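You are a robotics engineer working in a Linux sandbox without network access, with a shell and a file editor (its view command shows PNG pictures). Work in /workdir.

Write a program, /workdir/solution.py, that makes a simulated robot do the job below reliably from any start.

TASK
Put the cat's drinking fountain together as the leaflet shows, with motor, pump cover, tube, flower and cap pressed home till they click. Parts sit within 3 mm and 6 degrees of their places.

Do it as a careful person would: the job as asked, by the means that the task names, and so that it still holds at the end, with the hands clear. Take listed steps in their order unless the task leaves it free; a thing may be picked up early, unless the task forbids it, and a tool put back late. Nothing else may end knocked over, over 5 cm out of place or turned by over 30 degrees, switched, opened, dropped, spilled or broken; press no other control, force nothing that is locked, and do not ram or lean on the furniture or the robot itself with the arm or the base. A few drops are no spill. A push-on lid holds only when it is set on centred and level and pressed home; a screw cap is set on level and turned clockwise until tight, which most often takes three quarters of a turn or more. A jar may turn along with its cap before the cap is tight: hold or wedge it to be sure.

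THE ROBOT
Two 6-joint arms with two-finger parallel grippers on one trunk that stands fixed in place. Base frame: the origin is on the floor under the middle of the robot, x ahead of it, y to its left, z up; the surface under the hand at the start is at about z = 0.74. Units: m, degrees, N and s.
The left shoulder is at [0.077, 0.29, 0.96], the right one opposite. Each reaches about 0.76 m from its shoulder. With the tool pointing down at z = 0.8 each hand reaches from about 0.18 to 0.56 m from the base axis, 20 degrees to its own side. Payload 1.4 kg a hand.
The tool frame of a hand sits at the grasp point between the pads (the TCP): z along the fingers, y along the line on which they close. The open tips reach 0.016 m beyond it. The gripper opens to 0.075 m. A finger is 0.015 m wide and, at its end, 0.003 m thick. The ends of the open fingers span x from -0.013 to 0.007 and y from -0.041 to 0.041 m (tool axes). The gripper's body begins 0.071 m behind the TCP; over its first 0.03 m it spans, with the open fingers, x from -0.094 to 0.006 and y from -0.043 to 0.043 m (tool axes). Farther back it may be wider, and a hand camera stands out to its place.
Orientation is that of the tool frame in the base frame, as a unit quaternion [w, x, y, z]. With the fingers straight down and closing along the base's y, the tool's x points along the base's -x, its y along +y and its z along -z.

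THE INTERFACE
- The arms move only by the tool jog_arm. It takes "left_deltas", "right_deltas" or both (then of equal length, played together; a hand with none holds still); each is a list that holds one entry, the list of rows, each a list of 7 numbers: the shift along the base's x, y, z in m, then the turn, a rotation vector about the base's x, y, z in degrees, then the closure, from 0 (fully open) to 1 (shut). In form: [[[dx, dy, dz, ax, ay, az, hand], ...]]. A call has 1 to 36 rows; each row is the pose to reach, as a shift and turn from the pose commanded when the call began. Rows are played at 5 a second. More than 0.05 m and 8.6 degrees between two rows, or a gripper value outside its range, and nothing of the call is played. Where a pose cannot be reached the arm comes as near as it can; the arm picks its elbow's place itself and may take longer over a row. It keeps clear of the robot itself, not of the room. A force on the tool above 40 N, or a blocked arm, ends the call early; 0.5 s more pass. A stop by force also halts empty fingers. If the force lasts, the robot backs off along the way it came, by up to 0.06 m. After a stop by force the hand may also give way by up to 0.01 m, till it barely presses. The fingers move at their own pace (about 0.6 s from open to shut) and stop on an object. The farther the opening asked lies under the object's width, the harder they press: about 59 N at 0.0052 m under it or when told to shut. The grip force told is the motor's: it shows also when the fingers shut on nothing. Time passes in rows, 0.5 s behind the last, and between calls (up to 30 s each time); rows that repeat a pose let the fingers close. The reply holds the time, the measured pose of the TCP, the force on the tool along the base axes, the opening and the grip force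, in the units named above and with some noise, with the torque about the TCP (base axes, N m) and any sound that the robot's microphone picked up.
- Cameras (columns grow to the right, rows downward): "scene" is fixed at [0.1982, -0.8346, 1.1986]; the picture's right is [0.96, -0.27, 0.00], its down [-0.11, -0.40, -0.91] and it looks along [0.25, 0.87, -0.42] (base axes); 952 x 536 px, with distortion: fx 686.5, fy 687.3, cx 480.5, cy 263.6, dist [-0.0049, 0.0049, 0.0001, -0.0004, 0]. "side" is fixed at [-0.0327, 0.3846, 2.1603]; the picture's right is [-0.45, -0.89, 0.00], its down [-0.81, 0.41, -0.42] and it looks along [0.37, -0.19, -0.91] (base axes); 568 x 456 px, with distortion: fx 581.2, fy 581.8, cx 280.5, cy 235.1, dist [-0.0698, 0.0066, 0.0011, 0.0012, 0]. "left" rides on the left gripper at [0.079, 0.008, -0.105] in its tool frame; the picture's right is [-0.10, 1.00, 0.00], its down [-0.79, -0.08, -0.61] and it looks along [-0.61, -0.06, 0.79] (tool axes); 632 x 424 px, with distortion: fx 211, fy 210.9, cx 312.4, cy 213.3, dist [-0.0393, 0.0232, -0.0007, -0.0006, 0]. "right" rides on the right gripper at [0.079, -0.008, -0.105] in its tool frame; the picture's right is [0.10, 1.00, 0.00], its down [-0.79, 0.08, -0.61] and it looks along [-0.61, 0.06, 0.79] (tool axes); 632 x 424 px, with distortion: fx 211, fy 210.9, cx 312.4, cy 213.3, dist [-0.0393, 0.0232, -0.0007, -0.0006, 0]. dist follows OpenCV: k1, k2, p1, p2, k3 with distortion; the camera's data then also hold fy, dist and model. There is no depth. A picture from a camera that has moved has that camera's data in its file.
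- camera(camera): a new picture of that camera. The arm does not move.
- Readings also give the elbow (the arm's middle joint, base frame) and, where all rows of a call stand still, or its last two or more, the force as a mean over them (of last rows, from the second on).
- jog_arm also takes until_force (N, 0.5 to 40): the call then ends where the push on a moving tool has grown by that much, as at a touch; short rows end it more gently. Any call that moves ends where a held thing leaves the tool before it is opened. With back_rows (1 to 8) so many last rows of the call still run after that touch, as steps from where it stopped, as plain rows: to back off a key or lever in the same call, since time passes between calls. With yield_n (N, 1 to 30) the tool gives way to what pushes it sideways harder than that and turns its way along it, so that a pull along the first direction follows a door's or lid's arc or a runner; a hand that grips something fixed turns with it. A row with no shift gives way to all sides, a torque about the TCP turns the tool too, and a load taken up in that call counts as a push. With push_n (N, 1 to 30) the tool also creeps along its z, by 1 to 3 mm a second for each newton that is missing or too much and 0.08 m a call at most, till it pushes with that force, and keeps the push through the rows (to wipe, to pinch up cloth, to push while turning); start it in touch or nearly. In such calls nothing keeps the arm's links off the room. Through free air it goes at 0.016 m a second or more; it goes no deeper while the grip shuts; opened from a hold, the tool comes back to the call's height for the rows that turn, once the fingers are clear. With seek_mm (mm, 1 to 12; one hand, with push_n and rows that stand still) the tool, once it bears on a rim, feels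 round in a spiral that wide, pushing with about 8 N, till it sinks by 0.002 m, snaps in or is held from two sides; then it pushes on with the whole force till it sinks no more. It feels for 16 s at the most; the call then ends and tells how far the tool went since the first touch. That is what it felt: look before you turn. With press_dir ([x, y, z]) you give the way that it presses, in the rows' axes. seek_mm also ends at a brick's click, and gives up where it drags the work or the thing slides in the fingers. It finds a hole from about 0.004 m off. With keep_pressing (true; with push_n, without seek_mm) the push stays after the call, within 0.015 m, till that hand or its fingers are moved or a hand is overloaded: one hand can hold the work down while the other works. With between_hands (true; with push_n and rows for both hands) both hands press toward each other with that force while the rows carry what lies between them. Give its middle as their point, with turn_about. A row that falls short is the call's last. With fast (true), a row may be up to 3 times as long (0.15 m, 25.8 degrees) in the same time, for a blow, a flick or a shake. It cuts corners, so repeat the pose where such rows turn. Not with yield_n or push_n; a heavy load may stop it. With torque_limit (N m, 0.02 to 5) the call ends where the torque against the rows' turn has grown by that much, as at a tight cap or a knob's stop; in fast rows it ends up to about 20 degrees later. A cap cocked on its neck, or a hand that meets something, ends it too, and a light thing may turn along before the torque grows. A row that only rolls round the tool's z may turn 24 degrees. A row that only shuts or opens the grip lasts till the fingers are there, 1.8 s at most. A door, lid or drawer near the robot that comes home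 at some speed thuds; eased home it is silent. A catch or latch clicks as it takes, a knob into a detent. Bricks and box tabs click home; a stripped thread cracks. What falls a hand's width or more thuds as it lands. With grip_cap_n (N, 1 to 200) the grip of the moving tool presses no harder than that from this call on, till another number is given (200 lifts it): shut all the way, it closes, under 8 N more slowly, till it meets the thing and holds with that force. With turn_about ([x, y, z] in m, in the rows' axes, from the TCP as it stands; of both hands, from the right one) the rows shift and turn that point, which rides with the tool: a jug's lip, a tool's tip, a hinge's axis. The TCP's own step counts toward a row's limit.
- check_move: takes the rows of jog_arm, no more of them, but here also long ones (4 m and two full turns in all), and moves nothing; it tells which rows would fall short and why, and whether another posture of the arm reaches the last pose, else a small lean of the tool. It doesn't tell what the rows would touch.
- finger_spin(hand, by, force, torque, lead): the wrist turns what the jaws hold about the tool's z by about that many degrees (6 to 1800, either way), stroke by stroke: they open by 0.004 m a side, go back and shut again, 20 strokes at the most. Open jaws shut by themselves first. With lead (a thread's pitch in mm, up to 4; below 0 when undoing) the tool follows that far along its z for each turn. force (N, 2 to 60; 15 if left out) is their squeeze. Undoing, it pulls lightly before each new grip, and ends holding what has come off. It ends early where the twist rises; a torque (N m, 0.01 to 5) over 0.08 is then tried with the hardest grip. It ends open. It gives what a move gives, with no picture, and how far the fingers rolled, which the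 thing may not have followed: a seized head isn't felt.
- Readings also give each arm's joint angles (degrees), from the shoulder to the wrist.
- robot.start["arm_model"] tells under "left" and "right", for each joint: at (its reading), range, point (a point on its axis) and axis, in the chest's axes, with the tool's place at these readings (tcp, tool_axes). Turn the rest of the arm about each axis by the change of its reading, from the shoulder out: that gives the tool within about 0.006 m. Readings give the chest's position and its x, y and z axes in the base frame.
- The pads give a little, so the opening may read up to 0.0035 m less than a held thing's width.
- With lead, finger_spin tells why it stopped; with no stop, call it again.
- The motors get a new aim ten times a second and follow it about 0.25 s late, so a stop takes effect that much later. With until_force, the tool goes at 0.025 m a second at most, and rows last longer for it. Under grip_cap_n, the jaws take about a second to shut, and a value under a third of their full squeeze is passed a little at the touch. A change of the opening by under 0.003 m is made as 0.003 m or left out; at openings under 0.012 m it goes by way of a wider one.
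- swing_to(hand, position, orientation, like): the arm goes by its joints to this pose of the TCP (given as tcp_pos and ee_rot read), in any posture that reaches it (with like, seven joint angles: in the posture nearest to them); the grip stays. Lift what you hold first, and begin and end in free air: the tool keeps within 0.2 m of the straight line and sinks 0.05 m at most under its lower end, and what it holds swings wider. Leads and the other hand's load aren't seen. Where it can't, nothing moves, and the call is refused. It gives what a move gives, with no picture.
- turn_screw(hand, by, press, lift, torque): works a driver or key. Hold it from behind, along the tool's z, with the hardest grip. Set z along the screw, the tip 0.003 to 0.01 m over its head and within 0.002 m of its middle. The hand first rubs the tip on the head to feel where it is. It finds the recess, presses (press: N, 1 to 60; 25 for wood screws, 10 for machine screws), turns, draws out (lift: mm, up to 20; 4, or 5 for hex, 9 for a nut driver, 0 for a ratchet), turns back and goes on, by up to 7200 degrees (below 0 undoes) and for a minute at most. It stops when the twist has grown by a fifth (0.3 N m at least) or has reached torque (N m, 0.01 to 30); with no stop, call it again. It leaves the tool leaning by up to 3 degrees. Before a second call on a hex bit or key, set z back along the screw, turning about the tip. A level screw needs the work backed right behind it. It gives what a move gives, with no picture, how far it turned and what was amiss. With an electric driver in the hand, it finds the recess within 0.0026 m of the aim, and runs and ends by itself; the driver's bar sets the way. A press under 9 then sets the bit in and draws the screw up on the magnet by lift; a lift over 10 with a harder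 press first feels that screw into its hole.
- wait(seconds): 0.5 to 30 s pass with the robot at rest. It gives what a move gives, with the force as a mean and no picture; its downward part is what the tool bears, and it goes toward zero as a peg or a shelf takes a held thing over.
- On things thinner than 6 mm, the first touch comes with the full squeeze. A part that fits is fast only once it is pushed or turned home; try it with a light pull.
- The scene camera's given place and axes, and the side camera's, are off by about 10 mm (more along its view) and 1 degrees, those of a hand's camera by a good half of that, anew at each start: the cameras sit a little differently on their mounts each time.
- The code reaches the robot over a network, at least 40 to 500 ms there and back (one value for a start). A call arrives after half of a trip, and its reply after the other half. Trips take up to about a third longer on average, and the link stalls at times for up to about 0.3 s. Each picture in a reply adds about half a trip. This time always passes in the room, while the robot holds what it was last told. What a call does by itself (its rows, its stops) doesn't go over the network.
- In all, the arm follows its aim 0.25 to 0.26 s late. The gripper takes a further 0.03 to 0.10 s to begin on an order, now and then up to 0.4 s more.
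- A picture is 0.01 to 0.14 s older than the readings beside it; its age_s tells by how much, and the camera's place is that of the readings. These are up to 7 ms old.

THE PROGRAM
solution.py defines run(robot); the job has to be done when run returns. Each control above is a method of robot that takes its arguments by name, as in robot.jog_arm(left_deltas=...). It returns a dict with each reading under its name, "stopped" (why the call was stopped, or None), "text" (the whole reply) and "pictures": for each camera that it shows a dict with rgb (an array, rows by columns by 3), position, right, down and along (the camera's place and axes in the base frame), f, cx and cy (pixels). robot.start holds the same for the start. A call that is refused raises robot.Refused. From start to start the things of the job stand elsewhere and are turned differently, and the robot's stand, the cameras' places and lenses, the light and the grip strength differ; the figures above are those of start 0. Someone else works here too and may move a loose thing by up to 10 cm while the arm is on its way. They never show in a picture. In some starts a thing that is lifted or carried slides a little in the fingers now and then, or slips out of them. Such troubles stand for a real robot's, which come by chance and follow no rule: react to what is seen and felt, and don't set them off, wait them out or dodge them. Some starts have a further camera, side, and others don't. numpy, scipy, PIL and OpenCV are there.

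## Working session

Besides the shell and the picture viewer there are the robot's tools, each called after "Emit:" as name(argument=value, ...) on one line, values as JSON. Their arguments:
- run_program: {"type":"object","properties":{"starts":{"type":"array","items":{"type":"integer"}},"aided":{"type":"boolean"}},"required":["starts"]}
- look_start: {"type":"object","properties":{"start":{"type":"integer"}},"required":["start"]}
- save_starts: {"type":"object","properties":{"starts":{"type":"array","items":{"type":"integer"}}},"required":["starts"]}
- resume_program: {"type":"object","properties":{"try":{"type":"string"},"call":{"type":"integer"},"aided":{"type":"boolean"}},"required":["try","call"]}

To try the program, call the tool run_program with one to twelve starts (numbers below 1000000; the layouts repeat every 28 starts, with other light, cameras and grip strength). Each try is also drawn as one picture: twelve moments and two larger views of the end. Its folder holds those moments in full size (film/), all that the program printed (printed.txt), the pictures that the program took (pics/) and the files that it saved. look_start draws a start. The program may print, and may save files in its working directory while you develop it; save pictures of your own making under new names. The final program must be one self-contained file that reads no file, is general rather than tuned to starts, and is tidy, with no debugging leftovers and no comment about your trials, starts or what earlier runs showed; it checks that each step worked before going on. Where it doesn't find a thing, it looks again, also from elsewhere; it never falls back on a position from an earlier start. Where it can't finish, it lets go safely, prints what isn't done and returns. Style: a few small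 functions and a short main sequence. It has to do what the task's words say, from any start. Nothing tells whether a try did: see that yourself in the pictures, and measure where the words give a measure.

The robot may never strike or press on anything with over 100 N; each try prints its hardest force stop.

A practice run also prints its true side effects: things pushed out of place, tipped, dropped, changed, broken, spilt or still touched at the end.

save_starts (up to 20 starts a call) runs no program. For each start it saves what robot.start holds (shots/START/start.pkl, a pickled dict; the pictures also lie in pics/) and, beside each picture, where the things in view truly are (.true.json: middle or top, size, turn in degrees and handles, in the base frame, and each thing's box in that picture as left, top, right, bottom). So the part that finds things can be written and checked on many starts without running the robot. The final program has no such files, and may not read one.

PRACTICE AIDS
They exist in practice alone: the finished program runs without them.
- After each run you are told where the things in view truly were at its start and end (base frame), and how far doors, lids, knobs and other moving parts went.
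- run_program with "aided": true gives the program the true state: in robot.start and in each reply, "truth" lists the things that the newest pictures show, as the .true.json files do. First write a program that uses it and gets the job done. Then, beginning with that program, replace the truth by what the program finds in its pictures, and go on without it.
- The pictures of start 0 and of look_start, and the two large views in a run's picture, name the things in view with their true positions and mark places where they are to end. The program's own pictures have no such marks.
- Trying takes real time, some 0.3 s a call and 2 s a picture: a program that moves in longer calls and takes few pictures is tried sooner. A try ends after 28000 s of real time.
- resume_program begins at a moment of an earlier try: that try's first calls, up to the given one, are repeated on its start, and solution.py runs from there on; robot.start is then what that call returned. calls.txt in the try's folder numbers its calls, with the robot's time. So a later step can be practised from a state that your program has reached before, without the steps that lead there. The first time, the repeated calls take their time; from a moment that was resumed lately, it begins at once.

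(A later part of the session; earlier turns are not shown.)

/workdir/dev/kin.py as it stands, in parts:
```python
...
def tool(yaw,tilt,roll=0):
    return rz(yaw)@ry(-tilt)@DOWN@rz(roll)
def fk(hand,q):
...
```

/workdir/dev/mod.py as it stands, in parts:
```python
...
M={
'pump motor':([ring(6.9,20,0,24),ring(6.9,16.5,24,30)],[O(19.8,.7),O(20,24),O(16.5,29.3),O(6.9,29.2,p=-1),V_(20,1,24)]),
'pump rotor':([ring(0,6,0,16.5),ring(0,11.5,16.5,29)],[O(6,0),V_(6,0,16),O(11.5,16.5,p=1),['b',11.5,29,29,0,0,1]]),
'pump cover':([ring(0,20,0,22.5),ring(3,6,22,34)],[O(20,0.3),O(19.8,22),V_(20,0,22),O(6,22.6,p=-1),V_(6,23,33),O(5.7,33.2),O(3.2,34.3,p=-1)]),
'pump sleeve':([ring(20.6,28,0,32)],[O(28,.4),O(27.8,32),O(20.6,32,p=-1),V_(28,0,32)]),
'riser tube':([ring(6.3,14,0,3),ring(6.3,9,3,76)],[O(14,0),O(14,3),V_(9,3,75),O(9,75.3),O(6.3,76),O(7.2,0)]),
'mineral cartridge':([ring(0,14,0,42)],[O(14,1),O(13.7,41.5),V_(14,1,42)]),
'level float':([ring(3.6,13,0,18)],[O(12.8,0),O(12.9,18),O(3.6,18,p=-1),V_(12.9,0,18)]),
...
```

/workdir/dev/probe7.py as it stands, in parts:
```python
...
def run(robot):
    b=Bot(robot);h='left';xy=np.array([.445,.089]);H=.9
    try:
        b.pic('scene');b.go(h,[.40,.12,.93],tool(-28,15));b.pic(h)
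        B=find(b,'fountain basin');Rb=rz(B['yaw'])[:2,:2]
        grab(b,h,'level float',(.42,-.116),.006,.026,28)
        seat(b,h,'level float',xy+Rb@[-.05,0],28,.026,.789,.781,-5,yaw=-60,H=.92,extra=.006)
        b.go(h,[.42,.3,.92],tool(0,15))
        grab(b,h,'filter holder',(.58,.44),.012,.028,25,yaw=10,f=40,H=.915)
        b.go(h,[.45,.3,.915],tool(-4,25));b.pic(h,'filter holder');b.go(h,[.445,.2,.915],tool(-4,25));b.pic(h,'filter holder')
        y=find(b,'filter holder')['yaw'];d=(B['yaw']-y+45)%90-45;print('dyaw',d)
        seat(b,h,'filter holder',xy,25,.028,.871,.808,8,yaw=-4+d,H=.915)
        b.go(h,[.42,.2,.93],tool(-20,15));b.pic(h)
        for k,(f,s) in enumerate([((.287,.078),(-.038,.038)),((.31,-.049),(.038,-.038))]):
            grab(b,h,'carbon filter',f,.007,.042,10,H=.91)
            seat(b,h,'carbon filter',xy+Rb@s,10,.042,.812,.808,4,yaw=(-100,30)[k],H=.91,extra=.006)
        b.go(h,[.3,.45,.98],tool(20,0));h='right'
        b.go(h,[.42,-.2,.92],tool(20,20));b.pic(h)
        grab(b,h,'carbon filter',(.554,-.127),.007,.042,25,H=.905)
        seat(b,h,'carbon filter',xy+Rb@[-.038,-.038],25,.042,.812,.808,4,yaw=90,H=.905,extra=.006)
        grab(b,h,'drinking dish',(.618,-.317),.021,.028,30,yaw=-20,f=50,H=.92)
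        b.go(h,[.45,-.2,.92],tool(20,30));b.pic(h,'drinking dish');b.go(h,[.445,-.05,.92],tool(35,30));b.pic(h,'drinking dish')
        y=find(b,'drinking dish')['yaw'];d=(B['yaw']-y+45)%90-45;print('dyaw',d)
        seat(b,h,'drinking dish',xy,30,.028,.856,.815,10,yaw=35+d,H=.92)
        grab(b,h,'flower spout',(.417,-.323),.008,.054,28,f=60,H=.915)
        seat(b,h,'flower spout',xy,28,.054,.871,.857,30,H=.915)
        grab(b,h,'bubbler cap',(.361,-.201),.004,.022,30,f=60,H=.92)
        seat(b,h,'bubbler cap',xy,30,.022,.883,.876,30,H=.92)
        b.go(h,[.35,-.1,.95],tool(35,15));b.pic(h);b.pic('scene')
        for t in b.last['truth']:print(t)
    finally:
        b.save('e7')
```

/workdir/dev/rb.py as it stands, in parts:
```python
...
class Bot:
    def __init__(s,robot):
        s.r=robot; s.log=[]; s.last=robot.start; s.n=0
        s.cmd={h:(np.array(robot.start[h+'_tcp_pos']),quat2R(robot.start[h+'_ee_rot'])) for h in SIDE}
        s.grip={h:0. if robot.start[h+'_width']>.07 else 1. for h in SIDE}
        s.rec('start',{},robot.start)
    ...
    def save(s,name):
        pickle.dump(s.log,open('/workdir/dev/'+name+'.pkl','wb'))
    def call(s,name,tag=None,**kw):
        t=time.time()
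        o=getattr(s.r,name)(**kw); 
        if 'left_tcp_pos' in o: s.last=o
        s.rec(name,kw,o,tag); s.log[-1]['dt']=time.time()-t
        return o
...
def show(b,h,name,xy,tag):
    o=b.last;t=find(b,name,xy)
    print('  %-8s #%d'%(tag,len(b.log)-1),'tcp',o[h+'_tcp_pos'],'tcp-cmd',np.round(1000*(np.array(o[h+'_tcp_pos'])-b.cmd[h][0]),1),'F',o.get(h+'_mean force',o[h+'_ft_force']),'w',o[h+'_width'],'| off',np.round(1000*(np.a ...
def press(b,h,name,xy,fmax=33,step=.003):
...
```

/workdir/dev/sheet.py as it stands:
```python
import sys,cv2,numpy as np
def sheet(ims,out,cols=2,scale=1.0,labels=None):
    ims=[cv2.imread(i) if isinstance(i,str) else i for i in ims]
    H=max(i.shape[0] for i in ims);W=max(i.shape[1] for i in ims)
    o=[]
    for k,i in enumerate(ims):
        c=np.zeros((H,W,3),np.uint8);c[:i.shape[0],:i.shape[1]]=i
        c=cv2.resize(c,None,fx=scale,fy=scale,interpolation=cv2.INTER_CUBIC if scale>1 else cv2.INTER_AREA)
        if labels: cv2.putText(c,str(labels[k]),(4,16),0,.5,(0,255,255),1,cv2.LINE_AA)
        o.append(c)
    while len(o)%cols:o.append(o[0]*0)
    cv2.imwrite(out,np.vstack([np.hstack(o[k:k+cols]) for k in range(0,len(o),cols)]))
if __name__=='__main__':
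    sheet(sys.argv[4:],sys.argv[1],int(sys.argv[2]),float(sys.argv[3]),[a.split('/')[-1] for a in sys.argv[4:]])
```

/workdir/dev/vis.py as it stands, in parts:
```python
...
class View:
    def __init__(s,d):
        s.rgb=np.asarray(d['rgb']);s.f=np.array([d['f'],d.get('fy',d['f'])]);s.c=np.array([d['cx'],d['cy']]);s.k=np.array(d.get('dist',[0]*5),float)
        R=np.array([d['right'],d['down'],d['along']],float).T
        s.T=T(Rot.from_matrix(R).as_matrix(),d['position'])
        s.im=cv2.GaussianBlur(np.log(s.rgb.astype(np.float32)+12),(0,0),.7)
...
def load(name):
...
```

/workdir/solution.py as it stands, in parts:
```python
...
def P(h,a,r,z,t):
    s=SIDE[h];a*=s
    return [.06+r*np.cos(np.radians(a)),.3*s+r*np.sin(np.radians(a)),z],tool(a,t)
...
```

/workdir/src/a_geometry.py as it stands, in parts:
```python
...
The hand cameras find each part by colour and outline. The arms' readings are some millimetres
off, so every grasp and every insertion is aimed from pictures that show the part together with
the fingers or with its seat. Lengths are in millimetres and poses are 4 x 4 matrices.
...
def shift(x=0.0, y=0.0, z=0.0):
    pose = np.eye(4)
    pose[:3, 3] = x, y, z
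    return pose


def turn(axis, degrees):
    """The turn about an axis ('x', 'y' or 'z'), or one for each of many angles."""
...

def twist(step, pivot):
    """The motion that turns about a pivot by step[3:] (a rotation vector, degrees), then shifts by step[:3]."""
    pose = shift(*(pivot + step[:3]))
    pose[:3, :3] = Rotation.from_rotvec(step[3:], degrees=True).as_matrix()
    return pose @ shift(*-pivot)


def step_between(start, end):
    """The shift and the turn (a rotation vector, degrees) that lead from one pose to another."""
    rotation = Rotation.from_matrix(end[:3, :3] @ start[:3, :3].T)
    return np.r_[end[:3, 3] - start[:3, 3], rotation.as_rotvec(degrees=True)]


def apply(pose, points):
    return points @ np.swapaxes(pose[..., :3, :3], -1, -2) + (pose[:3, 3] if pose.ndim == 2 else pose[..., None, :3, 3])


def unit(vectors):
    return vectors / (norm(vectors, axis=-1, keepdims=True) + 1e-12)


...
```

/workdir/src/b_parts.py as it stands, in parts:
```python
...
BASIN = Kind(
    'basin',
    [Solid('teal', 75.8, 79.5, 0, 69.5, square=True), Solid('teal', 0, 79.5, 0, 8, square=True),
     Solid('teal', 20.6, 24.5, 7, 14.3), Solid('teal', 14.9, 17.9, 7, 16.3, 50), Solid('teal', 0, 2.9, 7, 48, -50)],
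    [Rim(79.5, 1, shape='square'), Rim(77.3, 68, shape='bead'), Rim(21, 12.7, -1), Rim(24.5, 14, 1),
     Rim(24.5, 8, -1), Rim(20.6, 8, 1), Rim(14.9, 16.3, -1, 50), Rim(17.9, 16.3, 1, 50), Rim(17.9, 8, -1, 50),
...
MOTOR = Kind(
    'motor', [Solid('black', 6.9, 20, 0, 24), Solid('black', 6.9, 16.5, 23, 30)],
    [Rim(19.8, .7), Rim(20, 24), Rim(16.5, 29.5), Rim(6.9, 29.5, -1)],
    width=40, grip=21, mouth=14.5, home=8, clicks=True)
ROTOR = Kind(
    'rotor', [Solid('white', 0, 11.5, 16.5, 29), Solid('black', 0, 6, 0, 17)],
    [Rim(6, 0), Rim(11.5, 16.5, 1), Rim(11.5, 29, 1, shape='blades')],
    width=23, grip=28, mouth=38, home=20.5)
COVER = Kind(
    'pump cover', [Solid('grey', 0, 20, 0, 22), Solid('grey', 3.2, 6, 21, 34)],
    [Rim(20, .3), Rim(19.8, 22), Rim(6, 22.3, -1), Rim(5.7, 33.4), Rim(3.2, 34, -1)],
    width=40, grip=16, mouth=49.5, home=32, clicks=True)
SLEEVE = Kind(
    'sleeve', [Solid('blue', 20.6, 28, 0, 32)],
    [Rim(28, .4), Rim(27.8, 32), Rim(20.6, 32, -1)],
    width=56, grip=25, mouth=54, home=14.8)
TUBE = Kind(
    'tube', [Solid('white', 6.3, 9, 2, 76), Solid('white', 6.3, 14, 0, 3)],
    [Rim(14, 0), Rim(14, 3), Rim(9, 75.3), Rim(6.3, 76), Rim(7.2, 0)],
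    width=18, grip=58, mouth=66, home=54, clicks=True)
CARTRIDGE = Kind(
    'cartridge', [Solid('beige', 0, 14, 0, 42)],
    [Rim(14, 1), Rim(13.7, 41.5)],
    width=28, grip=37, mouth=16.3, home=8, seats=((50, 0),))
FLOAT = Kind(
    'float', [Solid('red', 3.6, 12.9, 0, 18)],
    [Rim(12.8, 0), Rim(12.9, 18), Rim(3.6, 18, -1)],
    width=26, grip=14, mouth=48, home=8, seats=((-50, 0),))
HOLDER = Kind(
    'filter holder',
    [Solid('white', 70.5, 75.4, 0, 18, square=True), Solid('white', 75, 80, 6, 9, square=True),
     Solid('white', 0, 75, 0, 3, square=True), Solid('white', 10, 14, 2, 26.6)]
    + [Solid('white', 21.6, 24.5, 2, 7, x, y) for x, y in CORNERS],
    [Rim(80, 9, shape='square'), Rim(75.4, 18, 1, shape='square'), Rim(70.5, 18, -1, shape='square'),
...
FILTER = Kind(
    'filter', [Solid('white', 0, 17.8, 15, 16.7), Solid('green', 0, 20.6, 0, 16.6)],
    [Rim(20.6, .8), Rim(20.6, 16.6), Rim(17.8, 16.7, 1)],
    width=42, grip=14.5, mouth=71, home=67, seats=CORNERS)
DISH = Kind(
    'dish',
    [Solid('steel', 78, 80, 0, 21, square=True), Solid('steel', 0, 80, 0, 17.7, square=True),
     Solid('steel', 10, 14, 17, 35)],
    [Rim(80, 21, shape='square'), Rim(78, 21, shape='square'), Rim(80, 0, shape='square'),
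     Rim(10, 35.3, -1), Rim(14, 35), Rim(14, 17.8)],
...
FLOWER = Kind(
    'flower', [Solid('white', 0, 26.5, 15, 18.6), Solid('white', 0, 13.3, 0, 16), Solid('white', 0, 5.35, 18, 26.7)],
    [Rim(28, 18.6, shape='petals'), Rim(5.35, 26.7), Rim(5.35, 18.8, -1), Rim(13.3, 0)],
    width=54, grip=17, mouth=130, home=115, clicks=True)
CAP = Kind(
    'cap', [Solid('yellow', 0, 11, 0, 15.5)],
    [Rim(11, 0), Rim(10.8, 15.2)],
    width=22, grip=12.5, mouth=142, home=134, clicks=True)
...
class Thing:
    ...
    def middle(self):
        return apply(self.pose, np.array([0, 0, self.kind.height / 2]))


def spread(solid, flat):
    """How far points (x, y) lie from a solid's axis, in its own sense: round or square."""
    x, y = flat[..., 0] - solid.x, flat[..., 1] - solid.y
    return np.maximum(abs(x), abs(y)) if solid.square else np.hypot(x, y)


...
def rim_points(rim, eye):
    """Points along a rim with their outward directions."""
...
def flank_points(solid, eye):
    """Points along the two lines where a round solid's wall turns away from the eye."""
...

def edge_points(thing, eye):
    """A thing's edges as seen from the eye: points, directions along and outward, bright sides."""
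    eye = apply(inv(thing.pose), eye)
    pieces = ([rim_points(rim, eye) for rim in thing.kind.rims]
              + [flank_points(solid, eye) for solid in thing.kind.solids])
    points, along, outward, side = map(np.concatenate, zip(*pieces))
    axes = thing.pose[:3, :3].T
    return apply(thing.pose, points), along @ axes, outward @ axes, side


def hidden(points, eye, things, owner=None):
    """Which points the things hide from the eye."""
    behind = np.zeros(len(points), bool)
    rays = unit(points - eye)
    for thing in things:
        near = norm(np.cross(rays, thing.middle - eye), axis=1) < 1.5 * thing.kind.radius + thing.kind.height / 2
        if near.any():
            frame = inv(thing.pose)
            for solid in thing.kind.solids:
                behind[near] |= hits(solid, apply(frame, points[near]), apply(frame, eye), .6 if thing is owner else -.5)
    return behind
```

View /workdir/v/a.png

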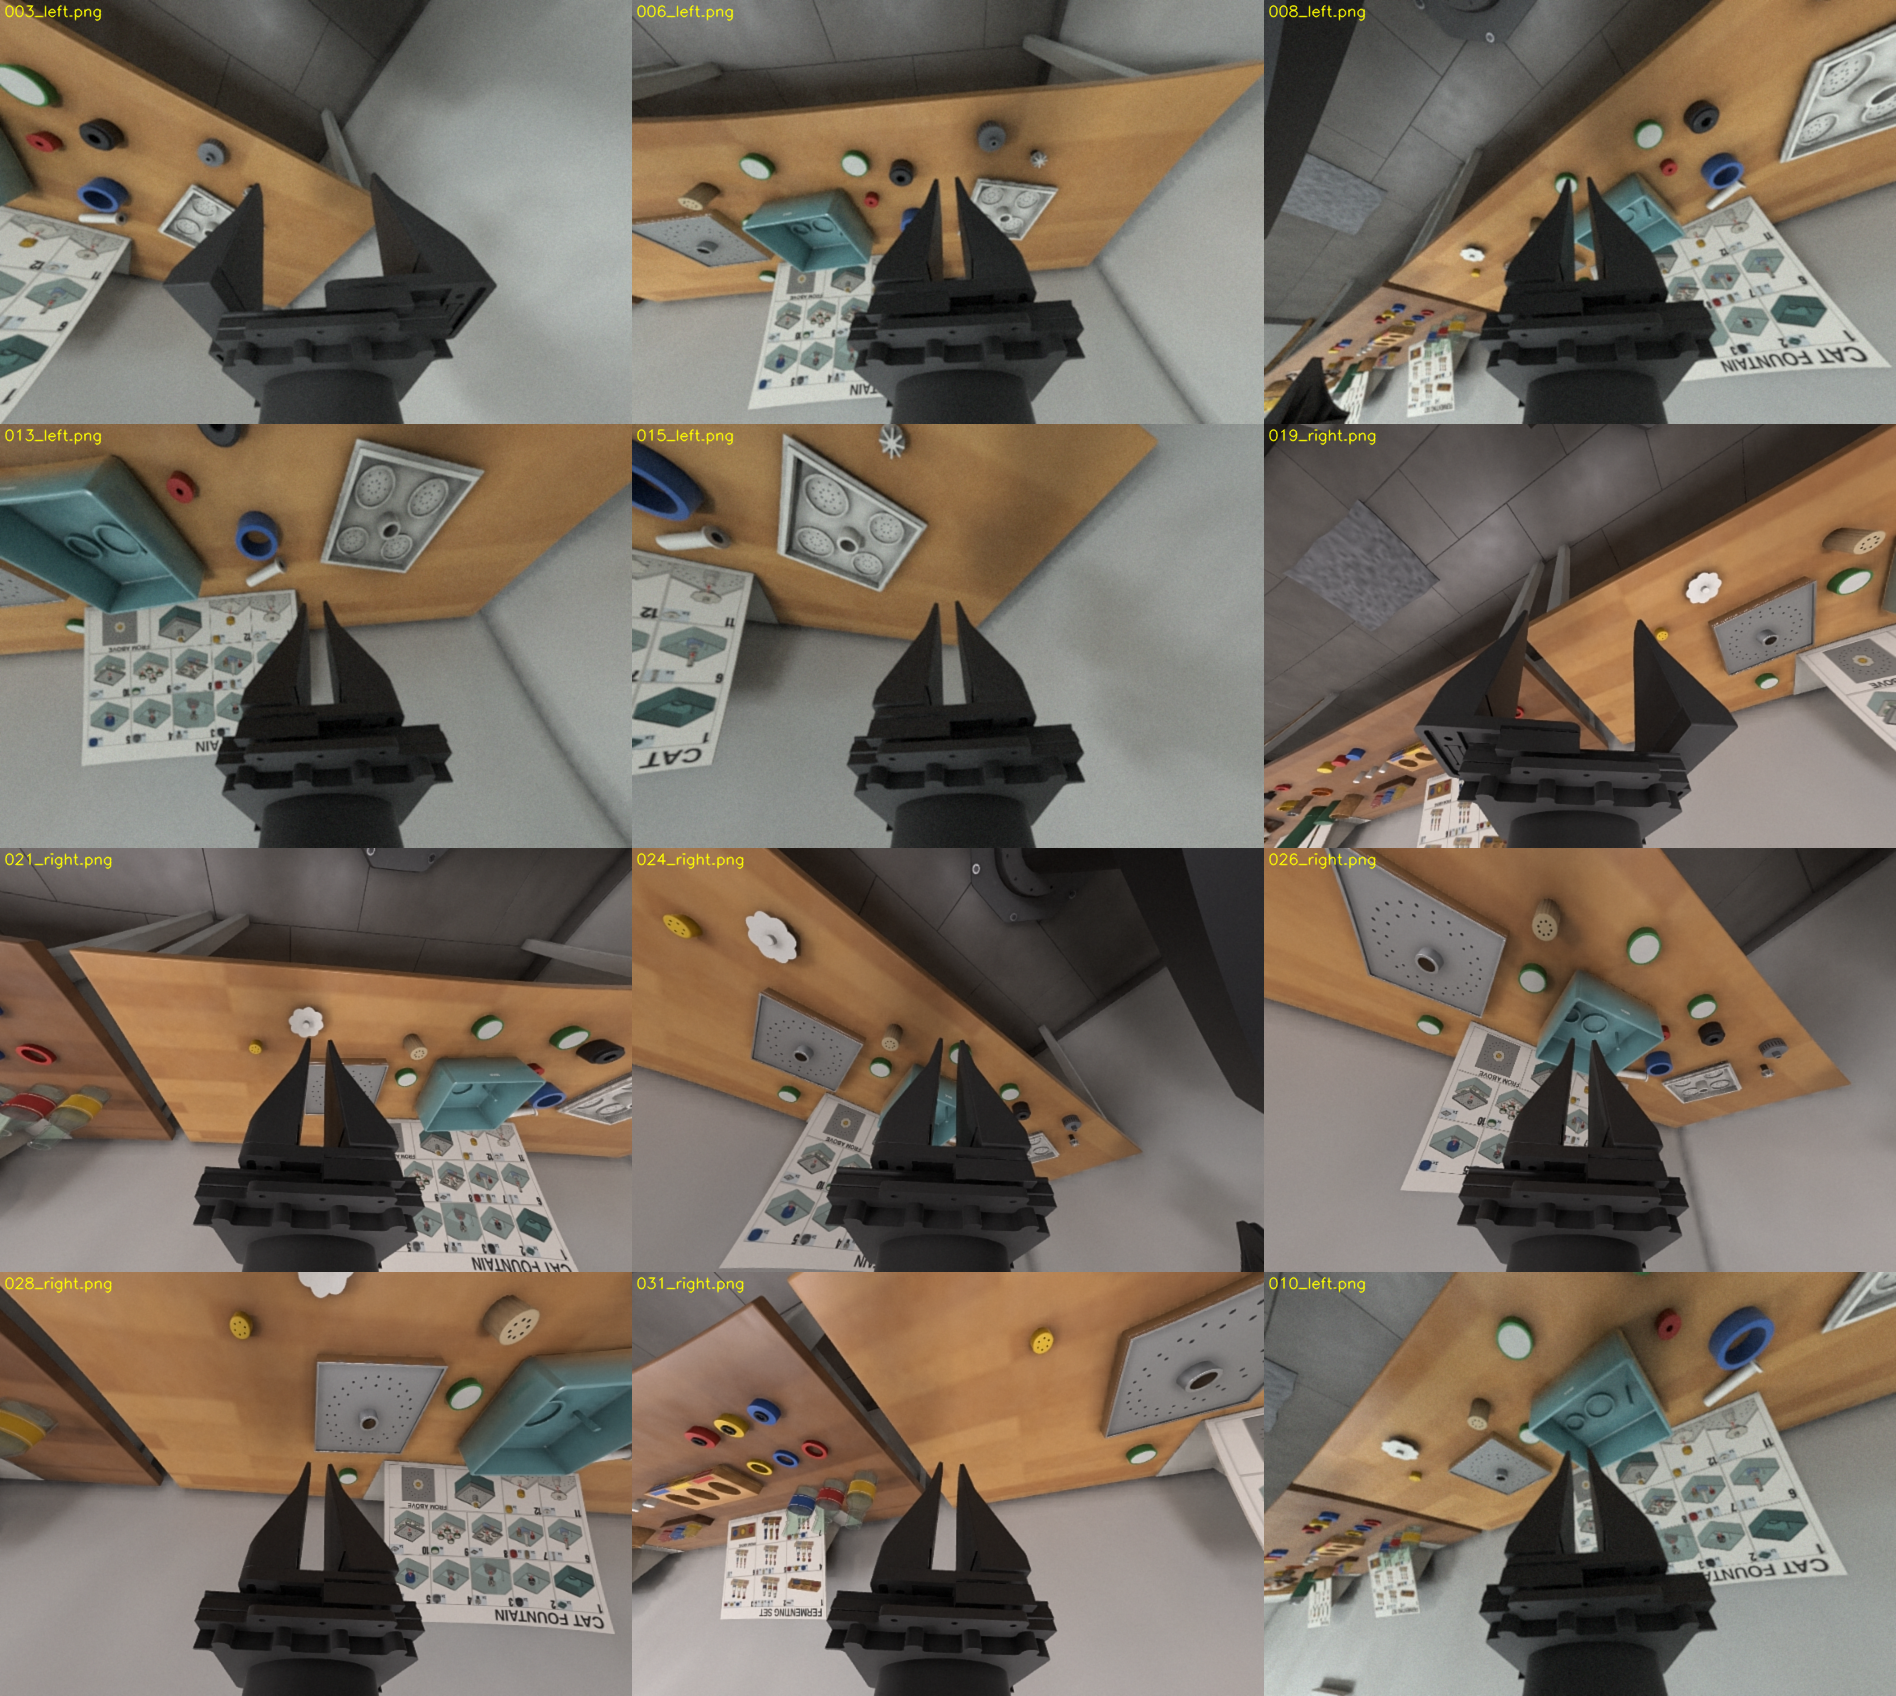

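```bash
cd /workdir; python - <<'E'
s=open('src/b_parts.py').read()
s=s.replace('''        return apply(self.pose, np.array([0, 0, self.kind.height / 2]))
''','''        return apply(self.pose, np.array([0, 0, self.kind.height / 2]))

    def edges(self, eye):
        """Its edges, in its own frame, for an eye there: points, directions along and outward, sides."""
        pieces = ([rim_points(rim, eye) for rim in self.kind.rims]
                  + [flank_points(solid, eye) for solid in self.kind.solids])
        return map(np.concatenate, zip(*pieces))
''')
a=s.index('def edge_points');b=s.index('def hidden')
s=s[:a]+s[b:]
open('src/b_parts.py','w').write(s)
E
cat > src/c_view.py <<'E'

# ---------------------------------------------------------------- pictures

# The two edges of a finger that its camera sees against the room (tool axes, y from the pad).
FINGER_OUTER = np.array([(5.6, 2.4, 15.8), (5.7, 5.4, -.3), (5.8, 7.4, -11.6), (5.9, 12.9, -25.1),
                         (5.9, 18.7, -38.8), (5.9, 22.3, -47.7)])
FINGER_INNER = np.array([(6, .3, 16), (-5, 0, 15.7), (-13.2, .1, 7.1), (-18.5, .1, .8), (-31.3, 1, -13),
                         (-41.1, 1.6, -24)])
FINGER_ROOT = np.array([(7, 0, -68), (7, 23, -53), (7, 23, -68), (-94, 0, -68), (-94, 8, -68)])
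PALM = np.array([(x, y, z) for x in (8, -90) for y in (-50, 50) for z in (-64, -110)])


def both_fingers(points, opening):
    points = points + [0, opening / 2, 0]
    return [points, points * [1, -1, 1]]


@dataclass(eq=False)
class Fingers:
    pose: np.ndarray
    opening: float

    def edges(self, eye):
        pieces = []
        for line, outward in ((FINGER_OUTER, 1), (FINGER_INNER, -1)):
            for points, sign in zip(both_fingers(line, self.opening), (outward, -outward)):
                along = np.diff(points, axis=0)
                pieces += [(points[:-1] + share * along, unit(along), 0 * along + [0, sign, 0], 0 * along[:, 0] - 1)
                           for share in (.1, .3, .5, .7, .9)]
        return map(np.concatenate, zip(*pieces))


def sample(image, pixels, how=cv2.INTER_LINEAR):
    """An image's values at pixels (an array of rows of them)."""
    pixels = np.clip(pixels, -9, 9999).astype(np.float32)
    return cv2.remap(image, pixels, None, how, borderMode=cv2.BORDER_REPLICATE)


def outline_mask(shape, pixel_sets):
    mask = np.zeros(shape[:2], np.uint8)
    for pixels in pixel_sets:
        cv2.fillConvexPoly(mask, cv2.convexHull(np.round(np.clip(pixels, -9999, 9999)).astype(np.int32)), 1)
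    return mask


class View:
    """A hand camera's picture, with the best guess of where the tool truly was."""

    def __init__(self, picture, tool, mount, opening=None):
        self.tool, self.mount = tool, mount
        self.focal = np.array([picture['f'], picture.get('fy', picture['f'])])
        self.centre = np.array([picture['cx'], picture['cy']])
        self.lens = np.array(picture.get('dist', [0] * 5), float)
        self.rgb = np.asarray(picture['rgb'], np.float32)
        self.smooth = cv2.GaussianBlur(self.rgb / self.rgb.mean(), (0, 0), .6)
        covers = [] if opening is None else both_fingers(np.r_[FINGER_OUTER, FINGER_INNER, FINGER_ROOT], opening) + [PALM]
        mask = outline_mask(self.rgb.shape, [self.project(apply(tool, points)) for points in covers])
        mask[[0, -1]] = mask[:, [0, -1]] = 1
        self.clear = 1 - cv2.dilate(mask, np.ones((5, 5), np.uint8))

    @property
    def eye(self):
        return apply(self.tool, self.mount[:3, 3])

    def project(self, points):
        points = apply(inv(self.tool @ self.mount), points)
        depth = np.maximum(points[..., 2], .3 * np.hypot(points[..., 0], points[..., 1]) + 1e-6)
        x, y = points[..., 0] / depth, points[..., 1] / depth
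        k1, k2, p1, p2, k3 = self.lens
        r = x * x + y * y
        stretch = 1 + r * (k1 + r * (k2 + r * k3))
        bent = [x * stretch + 2 * p1 * x * y + p2 * (r + 2 * x * x), y * stretch + 2 * p2 * x * y + p1 * (r + 2 * y * y)]
        return np.stack(bent, -1) * self.focal + self.centre

    def shows(self, points):
        return sample(self.clear, self.project(points)[None], cv2.INTER_NEAREST)[0] > 0

    def contrast(self, before, after, side):
        """How strong the edges between two samples are; nothing where the wrong side is the brighter."""
        change = after - before
        brightness = change.mean(-1)
        return np.sqrt(brightness ** 2 + 4 * change.var(-1)) * (brightness * side <= 0)

    def find_edges(self, pixels, normals, side, reach):
        """How far along their normals the picture's edges lie from the pixels, and how sure each is."""
        steps = np.arange(-reach - 1, reach + 1.1, .5)
        lines = pixels[:, None] + normals[:, None] * steps[:, None]
        beside = (normals[:, ::-1] * [1, -1])[:, None]
        profile = sum(sample(self.smooth, lines + k * beside, cv2.INTER_CUBIC) for k in (-1, 0, 1)) / 3
        strength = self.contrast(profile[:, :-2], profile[:, 2:], side[:, None])
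        low, middle, high, steps = strength[:, :-2], strength[:, 1:-1], strength[:, 2:], steps[2:-2]
        score = (middle >= np.maximum(low, high)) * np.minimum(middle, .15) * np.exp(-(steps / reach) ** 2)
        best = np.arange(len(pixels)), score.argmax(1)
        low, middle, high = low[best], middle[best], high[best]
        offset = steps[best[1]] + np.clip(.25 * (low - high) / np.minimum(low - 2 * middle + high, -1e-9), -.25, .25)
        return offset, np.clip((middle - .012) / .05, 0, 1) * (score[best] > 0)


# ---------------------------------------------------------------- fitting outlines to a picture

# Things that move as one: the frame of their freedom, and how far they may be off in it (mm, degrees).
Body = namedtuple('Body', 'things frame doubt')
Edges = namedtuple('Edges', 'points normals side')
Match = namedtuple('Match', 'count share')


def visible_edges(view, thing, scene):
    points, along, outward, side = thing.edges(apply(inv(thing.pose), view.eye))
    keep = view.shows(apply(thing.pose, points))
    keep[keep] = ~hidden(apply(thing.pose, points[keep]), view.eye, scene, thing)
    at, ahead, outside = view.project(apply(thing.pose, np.array([points, points + .1 * along, points + .1 * outward])))
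    normals = unit(ahead - at)[:, ::-1] * [1, -1]
    normals *= np.where(((outside - at) * normals).sum(1) < 0, -1, 1)[:, None]
    return Edges(points[keep], normals[keep], side[keep])


def gather(edges, things):
    """The edges of several things as one set, in the base frame."""
    placed = [edges[thing]._replace(points=apply(thing.pose, edges[thing].points)) for thing in things]
    return Edges(*map(np.concatenate, zip(*placed)))


def best_shift(view, edges, frame, doubt):
    """The shift in a frame, within two and a half times the doubt, that lays the edges best on the picture's."""
    points, normals, side = (values[::len(edges.points) // 160 + 1] for values in edges)
    if len(points) < 8 or max(doubt) < 1.5:
        return np.zeros(3)
    spacing = 1.2 if min(doubt) < 1.5 else 2.0
    counts = [int(2.5 * value / spacing) * (value >= 1.5) for value in doubt]
    shifts = spacing * np.stack(np.meshgrid(*[np.arange(-n, n + 1) for n in counts]), -1).reshape(-1, 3)
    pixels = view.project(points + (shifts @ frame[:3, :3].T)[:, None])
    across, along = (np.minimum(view.contrast(sample(view.smooth, pixels - 1.5 * way), sample(view.smooth, pixels + 1.5 * way), sign), .3)
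                     for way, sign in ((normals, side), (normals[:, ::-1] * [1, -1], 0)))
    score = (across - .7 * along).mean(1) - .001 * ((shifts / np.maximum(doubt, 1.5)) ** 2).sum(1)
    return shifts[score.argmax()]


def fit(view, bodies, scene, tool_doubt=(0,) * 6, reaches=(4, 3, 2, 1.5, 1.5)):
    """Moves the bodies and the view's tool till the outlines lie on the picture's edges.

    Tells for each thing how many of its edge points should show, and which share of them does.
    """
    things = list(dict.fromkeys(thing for body in bodies for thing in body.things))
    bodies = [Body(things, view.tool, tool_doubt)] + bodies
    doubt = np.maximum([body.doubt for body in bodies], 1e-3)
    moved = np.zeros(doubt.shape)

    def move(index, step):
        moved[index] += step
        frame = bodies[index].frame
        motion = frame @ twist(step) @ inv(frame)
        if index == 0:
            view.tool = inv(motion) @ view.tool
        else:
            for thing in bodies[index].things:
                thing.pose = motion @ thing.pose

    edges = {thing: visible_edges(view, thing, scene) for thing in things}
    for index, body in enumerate(bodies):
        move(index, np.r_[best_shift(view, gather(edges, body.things), body.frame, doubt[index, :3]), 0, 0, 0])
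    edges = {thing: visible_edges(view, thing, scene) for thing in things}
    owner = np.repeat(np.arange(len(things)), [len(edges[thing].side) for thing in things])
    if len(owner) == 0:
        return dict.fromkeys(things, Match(0, 0))
    members = [np.isin(owner, [things.index(thing) for thing in body.things])[:, None] for body in bodies]
    for reach in reaches:
        points, normals, side = gather(edges, things)
        pixels = view.project(points)
        offset, sure = view.find_edges(pixels, normals, side, reach)
        slope = ((view.project(points + .01 * np.eye(3)[:, None]) - pixels) * normals).sum(-1).T / .01
        effect = np.hstack([member * np.c_[slope @ body.frame[:3, :3],
                                           np.radians(np.cross(points - body.frame[:3, 3], slope) @ body.frame[:3, :3])]
                            for member, body in zip(members, bodies)])
        steps, firmness = np.zeros(doubt.size), doubt.ravel() ** -2
        for _ in range(3):
            weight = sure / (1 + ((offset - effect @ steps) * 3 / reach) ** 2)
            steps = np.linalg.solve(effect.T * weight @ effect + np.diag(firmness),
                                    effect.T @ (weight * offset) - firmness * moved.ravel())
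        for index, step in enumerate(steps.reshape(-1, 6)):
            move(index, step)
    met = sure * (abs(offset) < .8)
    return {thing: Match((owner == k).sum(), met[owner == k].sum() / max(1, (owner == k).sum()))
            for k, thing in enumerate(things)}


def true_mount(picture, tool, opening):
    """Where a camera sits on its gripper, from where it shows the fingers."""
    camera = shift(*1000 * np.array(picture['position']))
    camera[:3, :3] = Rotation.from_matrix(np.transpose([picture[key] for key in ('right', 'down', 'along')])).as_matrix()
    view, fingers = View(picture, tool, inv(tool) @ camera), Fingers(tool, opening)
    match = fit(view, [Body([fingers], camera, (5.5, 5.5, 5.5, .5, .5, .5))], [])[fingers]
    return inv(fingers.pose) @ camera, match.share

E
python - <<'E'
s=open('/workdir/src/a_geometry.py').read()
a=s.index('def twist');b=s.index('def step_between')
s=s[:a]+'''def twist(step):
    """The pose that is shifted by step[:3] and turned by step[3:] (a rotation vector, degrees)."""
    pose = shift(*step[:3])
    pose[:3, :3] = Rotation.from_rotvec(step[3:], degrees=True).as_matrix()
    return pose


'''+s[b:]
open('/workdir/src/a_geometry.py','w').write(s)
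E
cat > dev/lab.py <<'E'
# offline helpers
import sys,glob,pickle,types,os
os.environ.setdefault('OMP_NUM_THREADS','1');os.environ.setdefault('OPENBLAS_NUM_THREADS','1')
import numpy as np,cv2
np.set_printoptions(precision=1,suppress=True,linewidth=200)
def build():
    src=''.join(open(f).read() for f in sorted(glob.glob('/workdir/src/[a-z]_*.py')))
    open('/workdir/dev/fountain.py','w').write(src);return src
build()
import fountain as F
from fountain import *
from sheet import sheet
NAMES={'fountain basin':BASIN,'pump motor':MOTOR,'pump rotor':ROTOR,'pump cover':COVER,'pump sleeve':SLEEVE,'riser tube':TUBE,'mineral cartridge':CARTRIDGE,'level float':FLOAT,'filter holder':HOLDER,'carbon filter':FILTER,'drinking dish':DISH,'flower spout':FLOWER,'bubbler cap':CAP}
def reading(o,h):
    q=o[h+'_ee_rot'];T=shift(*1000*np.array(o[h+'_tcp_pos']));T[:3,:3]=Rotation.from_quat(q,scalar_first=True).as_matrix();return T
def true_things(truth):
    out=[]
    for t in truth:
        k=NAMES.get(t['name'])
        if k is None: continue
        c=1000*np.array(t['centre'])
        if t['tilt']>45: P=shift(*c)@turn('z',t['yaw'])@turn('y',t['tilt'])@shift(0,0,-k.height/2)
        else: P=shift(c[0],c[1],1000*t['foot_top_z'][0])@turn('z',t['yaw'])
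        out.append(Thing(k,P))
    return out
def shots(name):
    """(hand, picture, reading, opening, truth, tag, reply)"""
    L=pickle.load(open('/workdir/dev/'+name+'.pkl','rb'));out=[]
    for e in L:
        o=e['o']
        if 'left_tcp_pos' in o:last=o
        for c,d in o['pictures'].items():
            if c in('left','right'): out.append(types.SimpleNamespace(hand=c,pic=d,tool=reading(last,c),w=1000*last[c+'_width'],truth=o.get('truth'),tag=e['tag'],o=last,call=e['name']))
    return out
def err(A,B):
    D=inv(A)@B;return np.r_[D[:3,3],Rotation.from_matrix(D[:3,:3]).as_rotvec(degrees=True)]
def draw(view,things,box=None,sc=1.0,gain=1.3,scene=None,text=None):
    x0,y0,x1,y1=box or (0,0,view.rgb.shape[1],view.rgb.shape[0])
    im=cv2.warpAffine(view.rgb[...,::-1].astype(np.uint8),np.array([[sc,0,-sc*x0],[0,sc,-sc*y0]],float),(int((x1-x0)*sc),int((y1-y0)*sc)),flags=cv2.INTER_CUBIC)
    im=(255*(im/255.)**(1/gain)).astype(np.uint8)
    for t in things:
        e=visible_edges(view,t,things if scene is None else scene)
        if len(e.side)==0: continue
        uv=view.project(apply(t.pose,e.points));off,sure=view.find_edges(uv,e.normals,e.side,1.5)
        for u,g in zip(uv,(sure>.5)&(abs(off)<.8)): cv2.circle(im,tuple(np.round((u-[x0,y0])*sc*16).astype(int)),12 if sc<2 else 18,(0,255,0) if g else (0,0,255),-1,cv2.LINE_AA,4)
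    if text: cv2.putText(im,text,(4,16),0,.5,(0,255,255),1,cv2.LINE_AA)
    return im
E
cat > dev/t2.py <<'E'
from lab import *
import time
X,C,C0=pickle.load(open('fing.pkl','rb'))
for i in range(12):
    S=shots(f's{i}')
    for h in('left','right'):
        ref=inv(C[f'{i}{h}']).copy();ref[:3,3]*=1000
        o=[]
        for s in [s for s in S if s.hand==h][:2]:
            t=time.time();M,sh=true_mount(s.pic,s.tool,s.w);o.append('%s %.2f'%(err(inv(ref)@np.eye(4),inv(M)) if 0 else err(np.eye(4),M@inv(ref)),sh))
        print(i,h,*o,'%.2f'%(time.time()-t))
E
cd dev; python t2.py
```

```text
0 left [ 0.  -0.1 -0.  -0.2 -0.1 -0.2] 0.91 [ 0.   0.  -0.1 -0.2 -0.  -0.1] 1.00 0.05
0 right [0.  0.1 0.  0.1 0.1 0.1] 0.97 [0.1 0.  0.  0.1 0.1 0.1] 0.92 0.05
1 left [-0.  0.  0.  0.  0.  0.] 0.97 [-0.1  0.  -0.  -0.  -0.   0. ] 1.00 0.05
1 right [-0.1  0.  -0.1  0.1 -0.1  0.1] 0.98 [-0.1  0.  -0.1  0.1 -0.1  0.1] 0.98 0.05
2 left [-0.2  0.   0.2  0.1 -0.2  0.2] 1.00 [-0.2  0.   0.1  0.  -0.2  0.1] 0.95 0.05
2 right [-0.1  0.2  0.1  0.2 -0.1  0.3] 0.99 [-0.1  0.1  0.1  0.2 -0.   0.2] 0.98 0.05
3 left [0.  0.  0.1 0.1 0.1 0.1] 1.00 [ 0.   0.   0.1 -0.   0.1  0.1] 0.98 0.05
3 right [-0.2 -0.1  0.2 -0.1 -0.2 -0.3] 0.99 [-0.2 -0.1  0.3 -0.1 -0.2 -0.3] 0.90 0.05
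4 left [-0.2 -0.1  0.2 -0.1 -0.2 -0.2] 0.99 [-0.2 -0.1  0.1 -0.1 -0.3 -0.2] 0.99 0.05
4 right [-0.1  0.  -0.1  0.1 -0.3  0.1] 0.97 [-0.  -0.  -0.1  0.1 -0.2  0.1] 0.91 0.05
5 left [-0.1  0.2 -0.   0.1 -0.2  0.4] 0.98 [-0.1  0.2  0.   0.2 -0.1  0.4] 1.00 0.05
5 right [-0.1 -0.   0.1  0.   0.  -0. ] 1.00 [-0.1 -0.1  0.2 -0.   0.  -0.1] 0.94 0.05
6 left [-0.1  0.1  0.1  0.1 -0.1  0.2] 1.00 [-0.1  0.1  0.1  0.1 -0.   0.2] 0.97 0.05
6 right [-0.   0.1  0.1  0.3 -0.1  0.3] 0.99 [-0.1  0.1  0.1  0.3 -0.1  0.2] 0.99 0.05
7 left [-0.1  0.1 -0.   0.1 -0.2  0.2] 0.99 [-0.2  0.1  0.2  0.1 -0.1  0.3] 1.00 0.05
7 right [-0.1  0.3 -0.2  0.4 -0.3  0.6] 0.99 [-0.   0.3 -0.3  0.4 -0.4  0.6] 0.98 0.05
8 left [-0.1 -0.   0.2 -0.2 -0.1 -0.1] 0.93 [-0.1  0.   0.1 -0.2 -0.   0. ] 1.00 0.05
8 right [-0.   0.   0.   0.1 -0.1  0. ] 1.00 [-0.1 -0.   0.1  0.1 -0.  -0. ] 0.97 0.05
9 left [-0.1  0.1  0.   0.1 -0.   0.2] 0.98 [-0.1  0.1 -0.   0.1 -0.   0.2] 1.00 0.05
9 right [-0.   0.2  0.1  0.2 -0.1  0.3] 1.00 [-0.1  0.2  0.   0.3 -0.1  0.4] 0.93 0.05
10 left [-0.   0.   0.   0.   0.   0.1] 0.91 [-0.   0.  -0.2 -0.1 -0.1 -0. ] 0.96 0.05
10 right [ 0.   0.3 -0.1  0.5 -0.1  0.7] 0.99 [ 0.1  0.3 -0.1  0.5  0.   0.7] 0.90 0.05
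11 left [-0.1 -0.   0.1 -0.1 -0.2 -0. ] 0.97 [-0.1  0.  -0.  -0.1 -0.1 -0. ] 0.97 0.05
11 right [-0.1  0.1  0.   0.2 -0.1  0.2] 1.00 [ 0.   0.   0.   0.2 -0.1  0.2] 0.95 0.05
```

```bash
cd /workdir/dev; cat > t3.py <<'E'
from lab import *
import time
def rotsearch(views,things):
    best=np.zeros(3)
    E=[gather({t:visible_edges(v,t,things) for t in things},things) for v in views]
    for rng,st,d in((6,.75,3),(.8,.27,1.5)):
        g=np.arange(-rng,rng+.01,st);G=np.stack(np.meshgrid(g,g,g),-1).reshape(-1,3)+best
        R=Rotation.from_rotvec(G,degrees=True).as_matrix();sc=0
        for v,e in zip(views,E):
            k=len(e.side)//90+1;P=apply(inv(v.tool),e.points[::k]);n=e.normals[::k]
            px=v.project(apply(v.tool,(P@R).reshape(-1,3))).reshape(len(G),-1,2)
            a,b=(np.minimum(v.contrast(sample(v.smooth,px-d*w),sample(v.smooth,px+d*w),0),.4) for w in(n,n[:,::-1]*[1,-1]))
            sc=sc+(a-.7*b).mean(1)
        best=G[sc.argmax()]
    return best
def truecams(i):
    S=shots(f's{i}');things=true_things(max((s.truth for s in S),key=len));out=[]
    for h in('left','right'):
        Sh=[s for s in S if s.hand==h][1:];M,_=true_mount(Sh[1].pic,Sh[1].tool,Sh[1].w)
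        V=[View(s.pic,s.tool,M,s.w) for s in Sh];r=rotsearch(V[1:5],things)
        for v,s in zip(V,Sh):
            v.tool=v.tool@twist(np.r_[0,0,0,r])
            for _ in range(2): m=fit(v,[Body(things,np.eye(4),(0,)*6)],things,(5,5,5,1,1,1),(5,4,3,2))
            sh=sum(a.count*a.share for a in m.values())/max(1,sum(a.count for a in m.values()))
            out.append((h,v.tool,M,s.tool,sh))
        E=np.array([err(o[3],o[1]) for o in out if o[0]==h])
        print(i,h,E.mean(0),E.std(0),np.round([100*o[4] for o in out if o[0]==h]).astype(int))
    return out
if __name__=='__main__':
    for i in map(int,sys.argv[1:]): pickle.dump(truecams(i),open(f'cam{i}.pkl','wb'))
E
time (python t3.py 0 1 2 3 4 5 > o1.txt & python t3.py 6 7 8 9 10 11 > o2.txt; wait); cat o1.txt o2.txt
```

```text
0 left [-0.1  1.  -0.4  0.1 -1.6  2.1] [0.9 2.4 1.1 0.4 0.2 0.2] [80 83 84 81 86 92]
0 right [ 3.5  0.8 -0.2 -0.9  1.   2.3] [2.1 2.8 3.2 0.6 0.4 0.3] [81 76 77 77 82 69]
1 left [-0.   1.3 -0.2 -0.2 -0.6  2.7] [0.6 0.9 1.4 0.3 0.2 0.1] [83 85 86 86 87 83]
1 right [ 1.6  0.4 -0.9 -0.6  0.5 -2.7] [0.8 0.7 1.1 0.3 0.3 0.2] [86 80 85 82 82 88]
2 left [ 1.4  0.4 -3.8  1.  -0.9  0.1] [0.8 2.8 1.1 0.6 0.2 0.3] [69 79 80 80 74 78]
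2 right [-1.   0.5 -6.1 -0.6 -4.2  4.9] [1.2 7.4 1.8 0.2 0.2 0.1] [79 73 78 74 73 83]
3 left [ 0.9  1.  -5.8 -2.  -3.6 -1.5] [0.9 5.8 1.2 0.3 0.3 0.2] [74 73 78 78 82 82]
3 right [ 3.6 -0.2 -2.1 -0.6  1.5  0.8] [0.8 3.4 1.1 0.6 0.2 0.2] [80 77 78 76 77 73]
4 left [ 1.6  0.3 -4.1 -1.2  0.5  1.9] [0.5 0.7 1.1 0.1 0.3 0.2] [75 78 78 75 71 72]
4 right [ 1.4  1.4  1.3 -0.1  0.8  3.2] [1.  1.6 0.5 0.3 0.3 0.2] [86 76 80 75 83 84]
5 left [ 3.7  1.3 -3.4  0.6  0.2  1.2] [0.9 0.5 0.9 0.6 0.2 0.2] [81 83 86 85 92 84]
5 right [4.3 0.8 1.9 0.5 2.8 1.6] [3.  5.8 3.  0.4 0.4 0.3] [81 84 88 84 90 71]
6 left [ 1.3  0.5 -1.9 -1.6 -0.8  0.1] [1.1 2.  1.2 0.3 0.2 0.2] [85 84 87 87 82 92]
6 right [ 4.6 -0.4 -1.2  1.1  4.1  1.7] [1.5 7.  1.9 0.4 0.2 0.2] [69 63 68 64 67 70]
7 left [-2.3  0.6 -3.  -0.5 -3.2 -0.5] [1.  6.9 1.5 0.3 0.2 0.2] [70 67 75 77 79 73]
7 right [-0.   0.7  1.   0.   0.4 -0.6] [0.9 0.8 0.6 0.3 0.3 0.1] [87 78 84 81 79 92]
8 left [-0.3 -0.  -7.   2.7 -4.9 -2.6] [2.6 8.9 2.3 0.2 0.2 0.1] [74 83 82 80 84 82]
8 right [ 3.  -0.8 -1.8 -0.3  0.6 -3. ] [1.9 1.8 0.7 0.1 0.3 0.1] [84 75 81 75 77 83]
9 left [ 0.2 -1.  10.8  0.2  3.8 -2.5] [1.8 7.  2.9 0.3 0.2 0.1] [78 80 83 84 80 91]
9 right [ 2.4  1.4 -5.3  1.4 -1.5  1.6] [0.8 2.6 1.5 0.3 0.2 0.1] [83 73 74 78 77 79]
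10 left [ 1.3  1.2 -2.6 -0.3  0.8  1.7] [0.5 1.5 1.3 0.2 0.3 0.1] [67 73 74 71 67 58]
10 right [ 1.   1.1  1.4 -0.8  0.8  3.6] [1.5 1.3 0.4 0.2 0.3 0.1] [88 76 81 79 75 84]
11 left [ 2.2  1.3  0.6 -0.8  2.6 -0. ] [1.5 3.5 1.6 0.2 0.2 0.2] [73 81 81 85 78 83]
11 right [-1.5  0.6 -2.3  1.1 -3.9 -0.7] [1.7 7.1 2.8 0.3 0.2 0.2] [88 82 86 79 78 88]
real	0m26.736s
user	0m51.302s
sys	0m1.730s
```

```bash
cd /workdir/dev; cat > t4.py <<'E'
from lab import *
import kin
def fkm(h,q):
    p,R=kin.fk(h,q);T=np.eye(4);T[:3,:3]=R;T[:3,3]=1000*p;return T
def jac(h,q):
    T=fkm(h,q);return np.array([step_between(T,fkm(h,q+.01*d))/.01 for d in np.eye(6)]).T
res=[];X=[]
for i in range(12):
    C=pickle.load(open(f'cam{i}.pkl','rb'));S=shots(f's{i}')
    for h in('left','right'):
        Sh=[s for s in S if s.hand==h][1:];Ch=[c for c in C if c[0]==h]
        A=[];b=[]
        for s,c in zip(Sh,Ch):
            q=np.delete(s.o[h+'_joint angles'],2);A.append(np.c_[jac(h,q),np.eye(6)[:,:3]]);b.append(step_between(c[3],c[1]))
        W=np.tile([1,1,1,5,5,5],len(A));A=np.vstack(A);b=np.concatenate(b);sig=np.array([2]*6+[20]*3)
        x=np.linalg.solve(A.T*W**2@A+np.diag(1/sig**2),A.T@(W**2*b));r=(b-A@x).reshape(-1,6);res.append(r);X.append(x)
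        print(i,h,x,r.std(0))
print(np.array(res).mean(0));print(np.array(res).std(0));print(np.mean(X,0),np.std(X,0))
E
python t4.py
```

```text
0 left [-0.2 -0.3 -0.6 -0.6 -0.1 -2.3 -6.1 -1.7 -4.7] [0.3 0.3 0.6 0.4 0.2 0.1]
0 right [-0.5 -0.4 -0.6  2.1 -1.   1.8  3.9  0.2 -5.6] [0.7 1.2 3.8 0.6 0.5 0.1]
1 left [ 0.1 -0.3 -0.9  0.6  0.2 -2.7 -1.8 -1.2 -5.8] [0.5 0.3 1.  0.3 0.2 0.1]
1 right [-0.2  0.1 -0.5  1.  -0.6 -2.9  0.4  2.1 -1.2] [0.5 0.6 0.9 0.3 0.3 0.1]
2 left [-0.4  0.2 -1.2  0.1 -1.1 -0.5 -7.2  1.1 -0.9] [0.7 0.7 1.4 0.5 0.3 0.1]
2 right [ -0.5  -0.2  -2.9  -1.   -0.7   4.4 -18.8  -2.2  -8.4] [0.6 0.7 1.2 0.2 0.2 0.1]
3 left [  0.5  -0.7  -1.8  -1.    2.1   2.  -15.1   0.2  -7. ] [0.5 0.9 2.3 0.2 0.3 0.1]
3 right [-0.4 -0.8 -0.4  2.8 -0.7  0.4  6.6  0.3 -5.6] [1.2 0.4 1.1 0.5 0.2 0.1]
4 left [ 0.6  0.1 -0.8  1.2  1.3 -1.4 -0.5 -0.7  0.8] [0.8 0.5 1.  0.1 0.2 0.1]
4 right [-0.1 -0.2  0.   1.  -0.1  3.1  3.5 -0.7 -2.2] [0.6 0.7 0.6 0.3 0.2 0.2]
5 left [-0.3 -0.4 -1.5  2.1 -0.7 -1.5 -1.5 -0.  -6.3] [0.8 0.8 1.4 0.5 0.1 0.1]
5 right [-0.1 -0.3 -0.6  3.8  0.5  1.5 11.4  2.1 -7. ] [1.3 1.5 3.  0.3 0.5 0.2]
6 left [ 0.4 -0.5 -1.   0.7  1.7  0.2 -3.3 -2.1 -5.8] [0.6 0.9 0.6 0.2 0.3 0.2]
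6 right [ 0.3 -0.3  0.1  4.3  1.2  2.  15.8 -0.9 -0.6] [0.7 0.8 0.8 0.3 0.3 0.2]
7 left [ -0.    0.6  -2.1  -1.7   0.5   0.5 -16.1  -0.4  -2.4] [0.4 0.3 0.5 0.3 0.2 0.1]
7 right [-0.1  0.3  0.7 -0.6  0.  -0.7  0.6  1.8  4.2] [0.6 0.9 0.7 0.3 0.3 0.2]
8 left [ -0.7  -0.4  -3.6  -0.9  -2.9   1.9 -22.2   6.1 -11.7] [0.8 0.7 1.5 0.2 0.1 0.1]
8 right [-0.3 -0.5 -0.9  2.1 -0.3 -3.3  2.5  3.3 -6.1] [0.8 0.7 1.4 0.1 0.3 0.1]
9 left [-0.2  0.8  1.1  1.9 -0.3  2.2 16.7 -0.2 -0.2] [0.4 0.6 1.2 0.3 0.1 0.1]
9 right [ 0.3 -0.7 -1.5  0.7  1.4  1.9 -7.2  2.3 -6.1] [0.6 0.7 1.9 0.2 0.2 0.1]
10 left [ 0.  -0.2 -0.4  1.4  0.3 -1.7  2.9 -0.8 -1. ] [0.6 0.3 1.3 0.1 0.3 0.1]
10 right [-0.3  0.1 -0.7  1.3 -0.9  3.3  2.4 -1.9 -3.8] [0.7 0.3 0.4 0.2 0.3 0.1]
11 left [ 0.   0.6 -0.5  2.5  0.8  0.1  7.6 -1.3  0.7] [0.7 1.1 0.3 0.2 0.2 0.1]
11 right [  0.3  -0.3  -1.4  -2.2   1.2  -0.4 -16.2   2.4  -6.2] [0.4 0.5 0.8 0.3 0.2 0.1]
[[ 0.7  0.   1.  -0.1 -0.3 -0. ]
 [ 0.3  0.   0.7 -0.1 -0.2 -0. ]
 [ 0.2 -0.1 -0.1 -0.  -0.3 -0. ]
 [-0.4 -0.  -0.9 -0.1 -0.1  0. ]
 [-0.3 -0.1 -0.  -0.   0.  -0. ]
 [-0.6  0.2 -0.8 -0.1 -0.1  0.1]]
[[0.6 0.7 1.3 0.3 0.2 0.2]
 [0.4 0.4 0.9 0.1 0.1 0.1]
 [0.6 0.6 0.8 0.4 0.2 0.1]
 [0.4 0.6 0.9 0.4 0.2 0.1]
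 [0.5 0.5 0.8 0.1 0.2 0.1]
 [0.7 1.3 2.3 0.4 0.4 0.2]]
[-0.1 -0.1 -0.9  0.9  0.1  0.3 -1.7  0.3 -3.9] [ 0.3  0.4  1.   1.6  1.1  2.1 10.2  2.   3.5]
```

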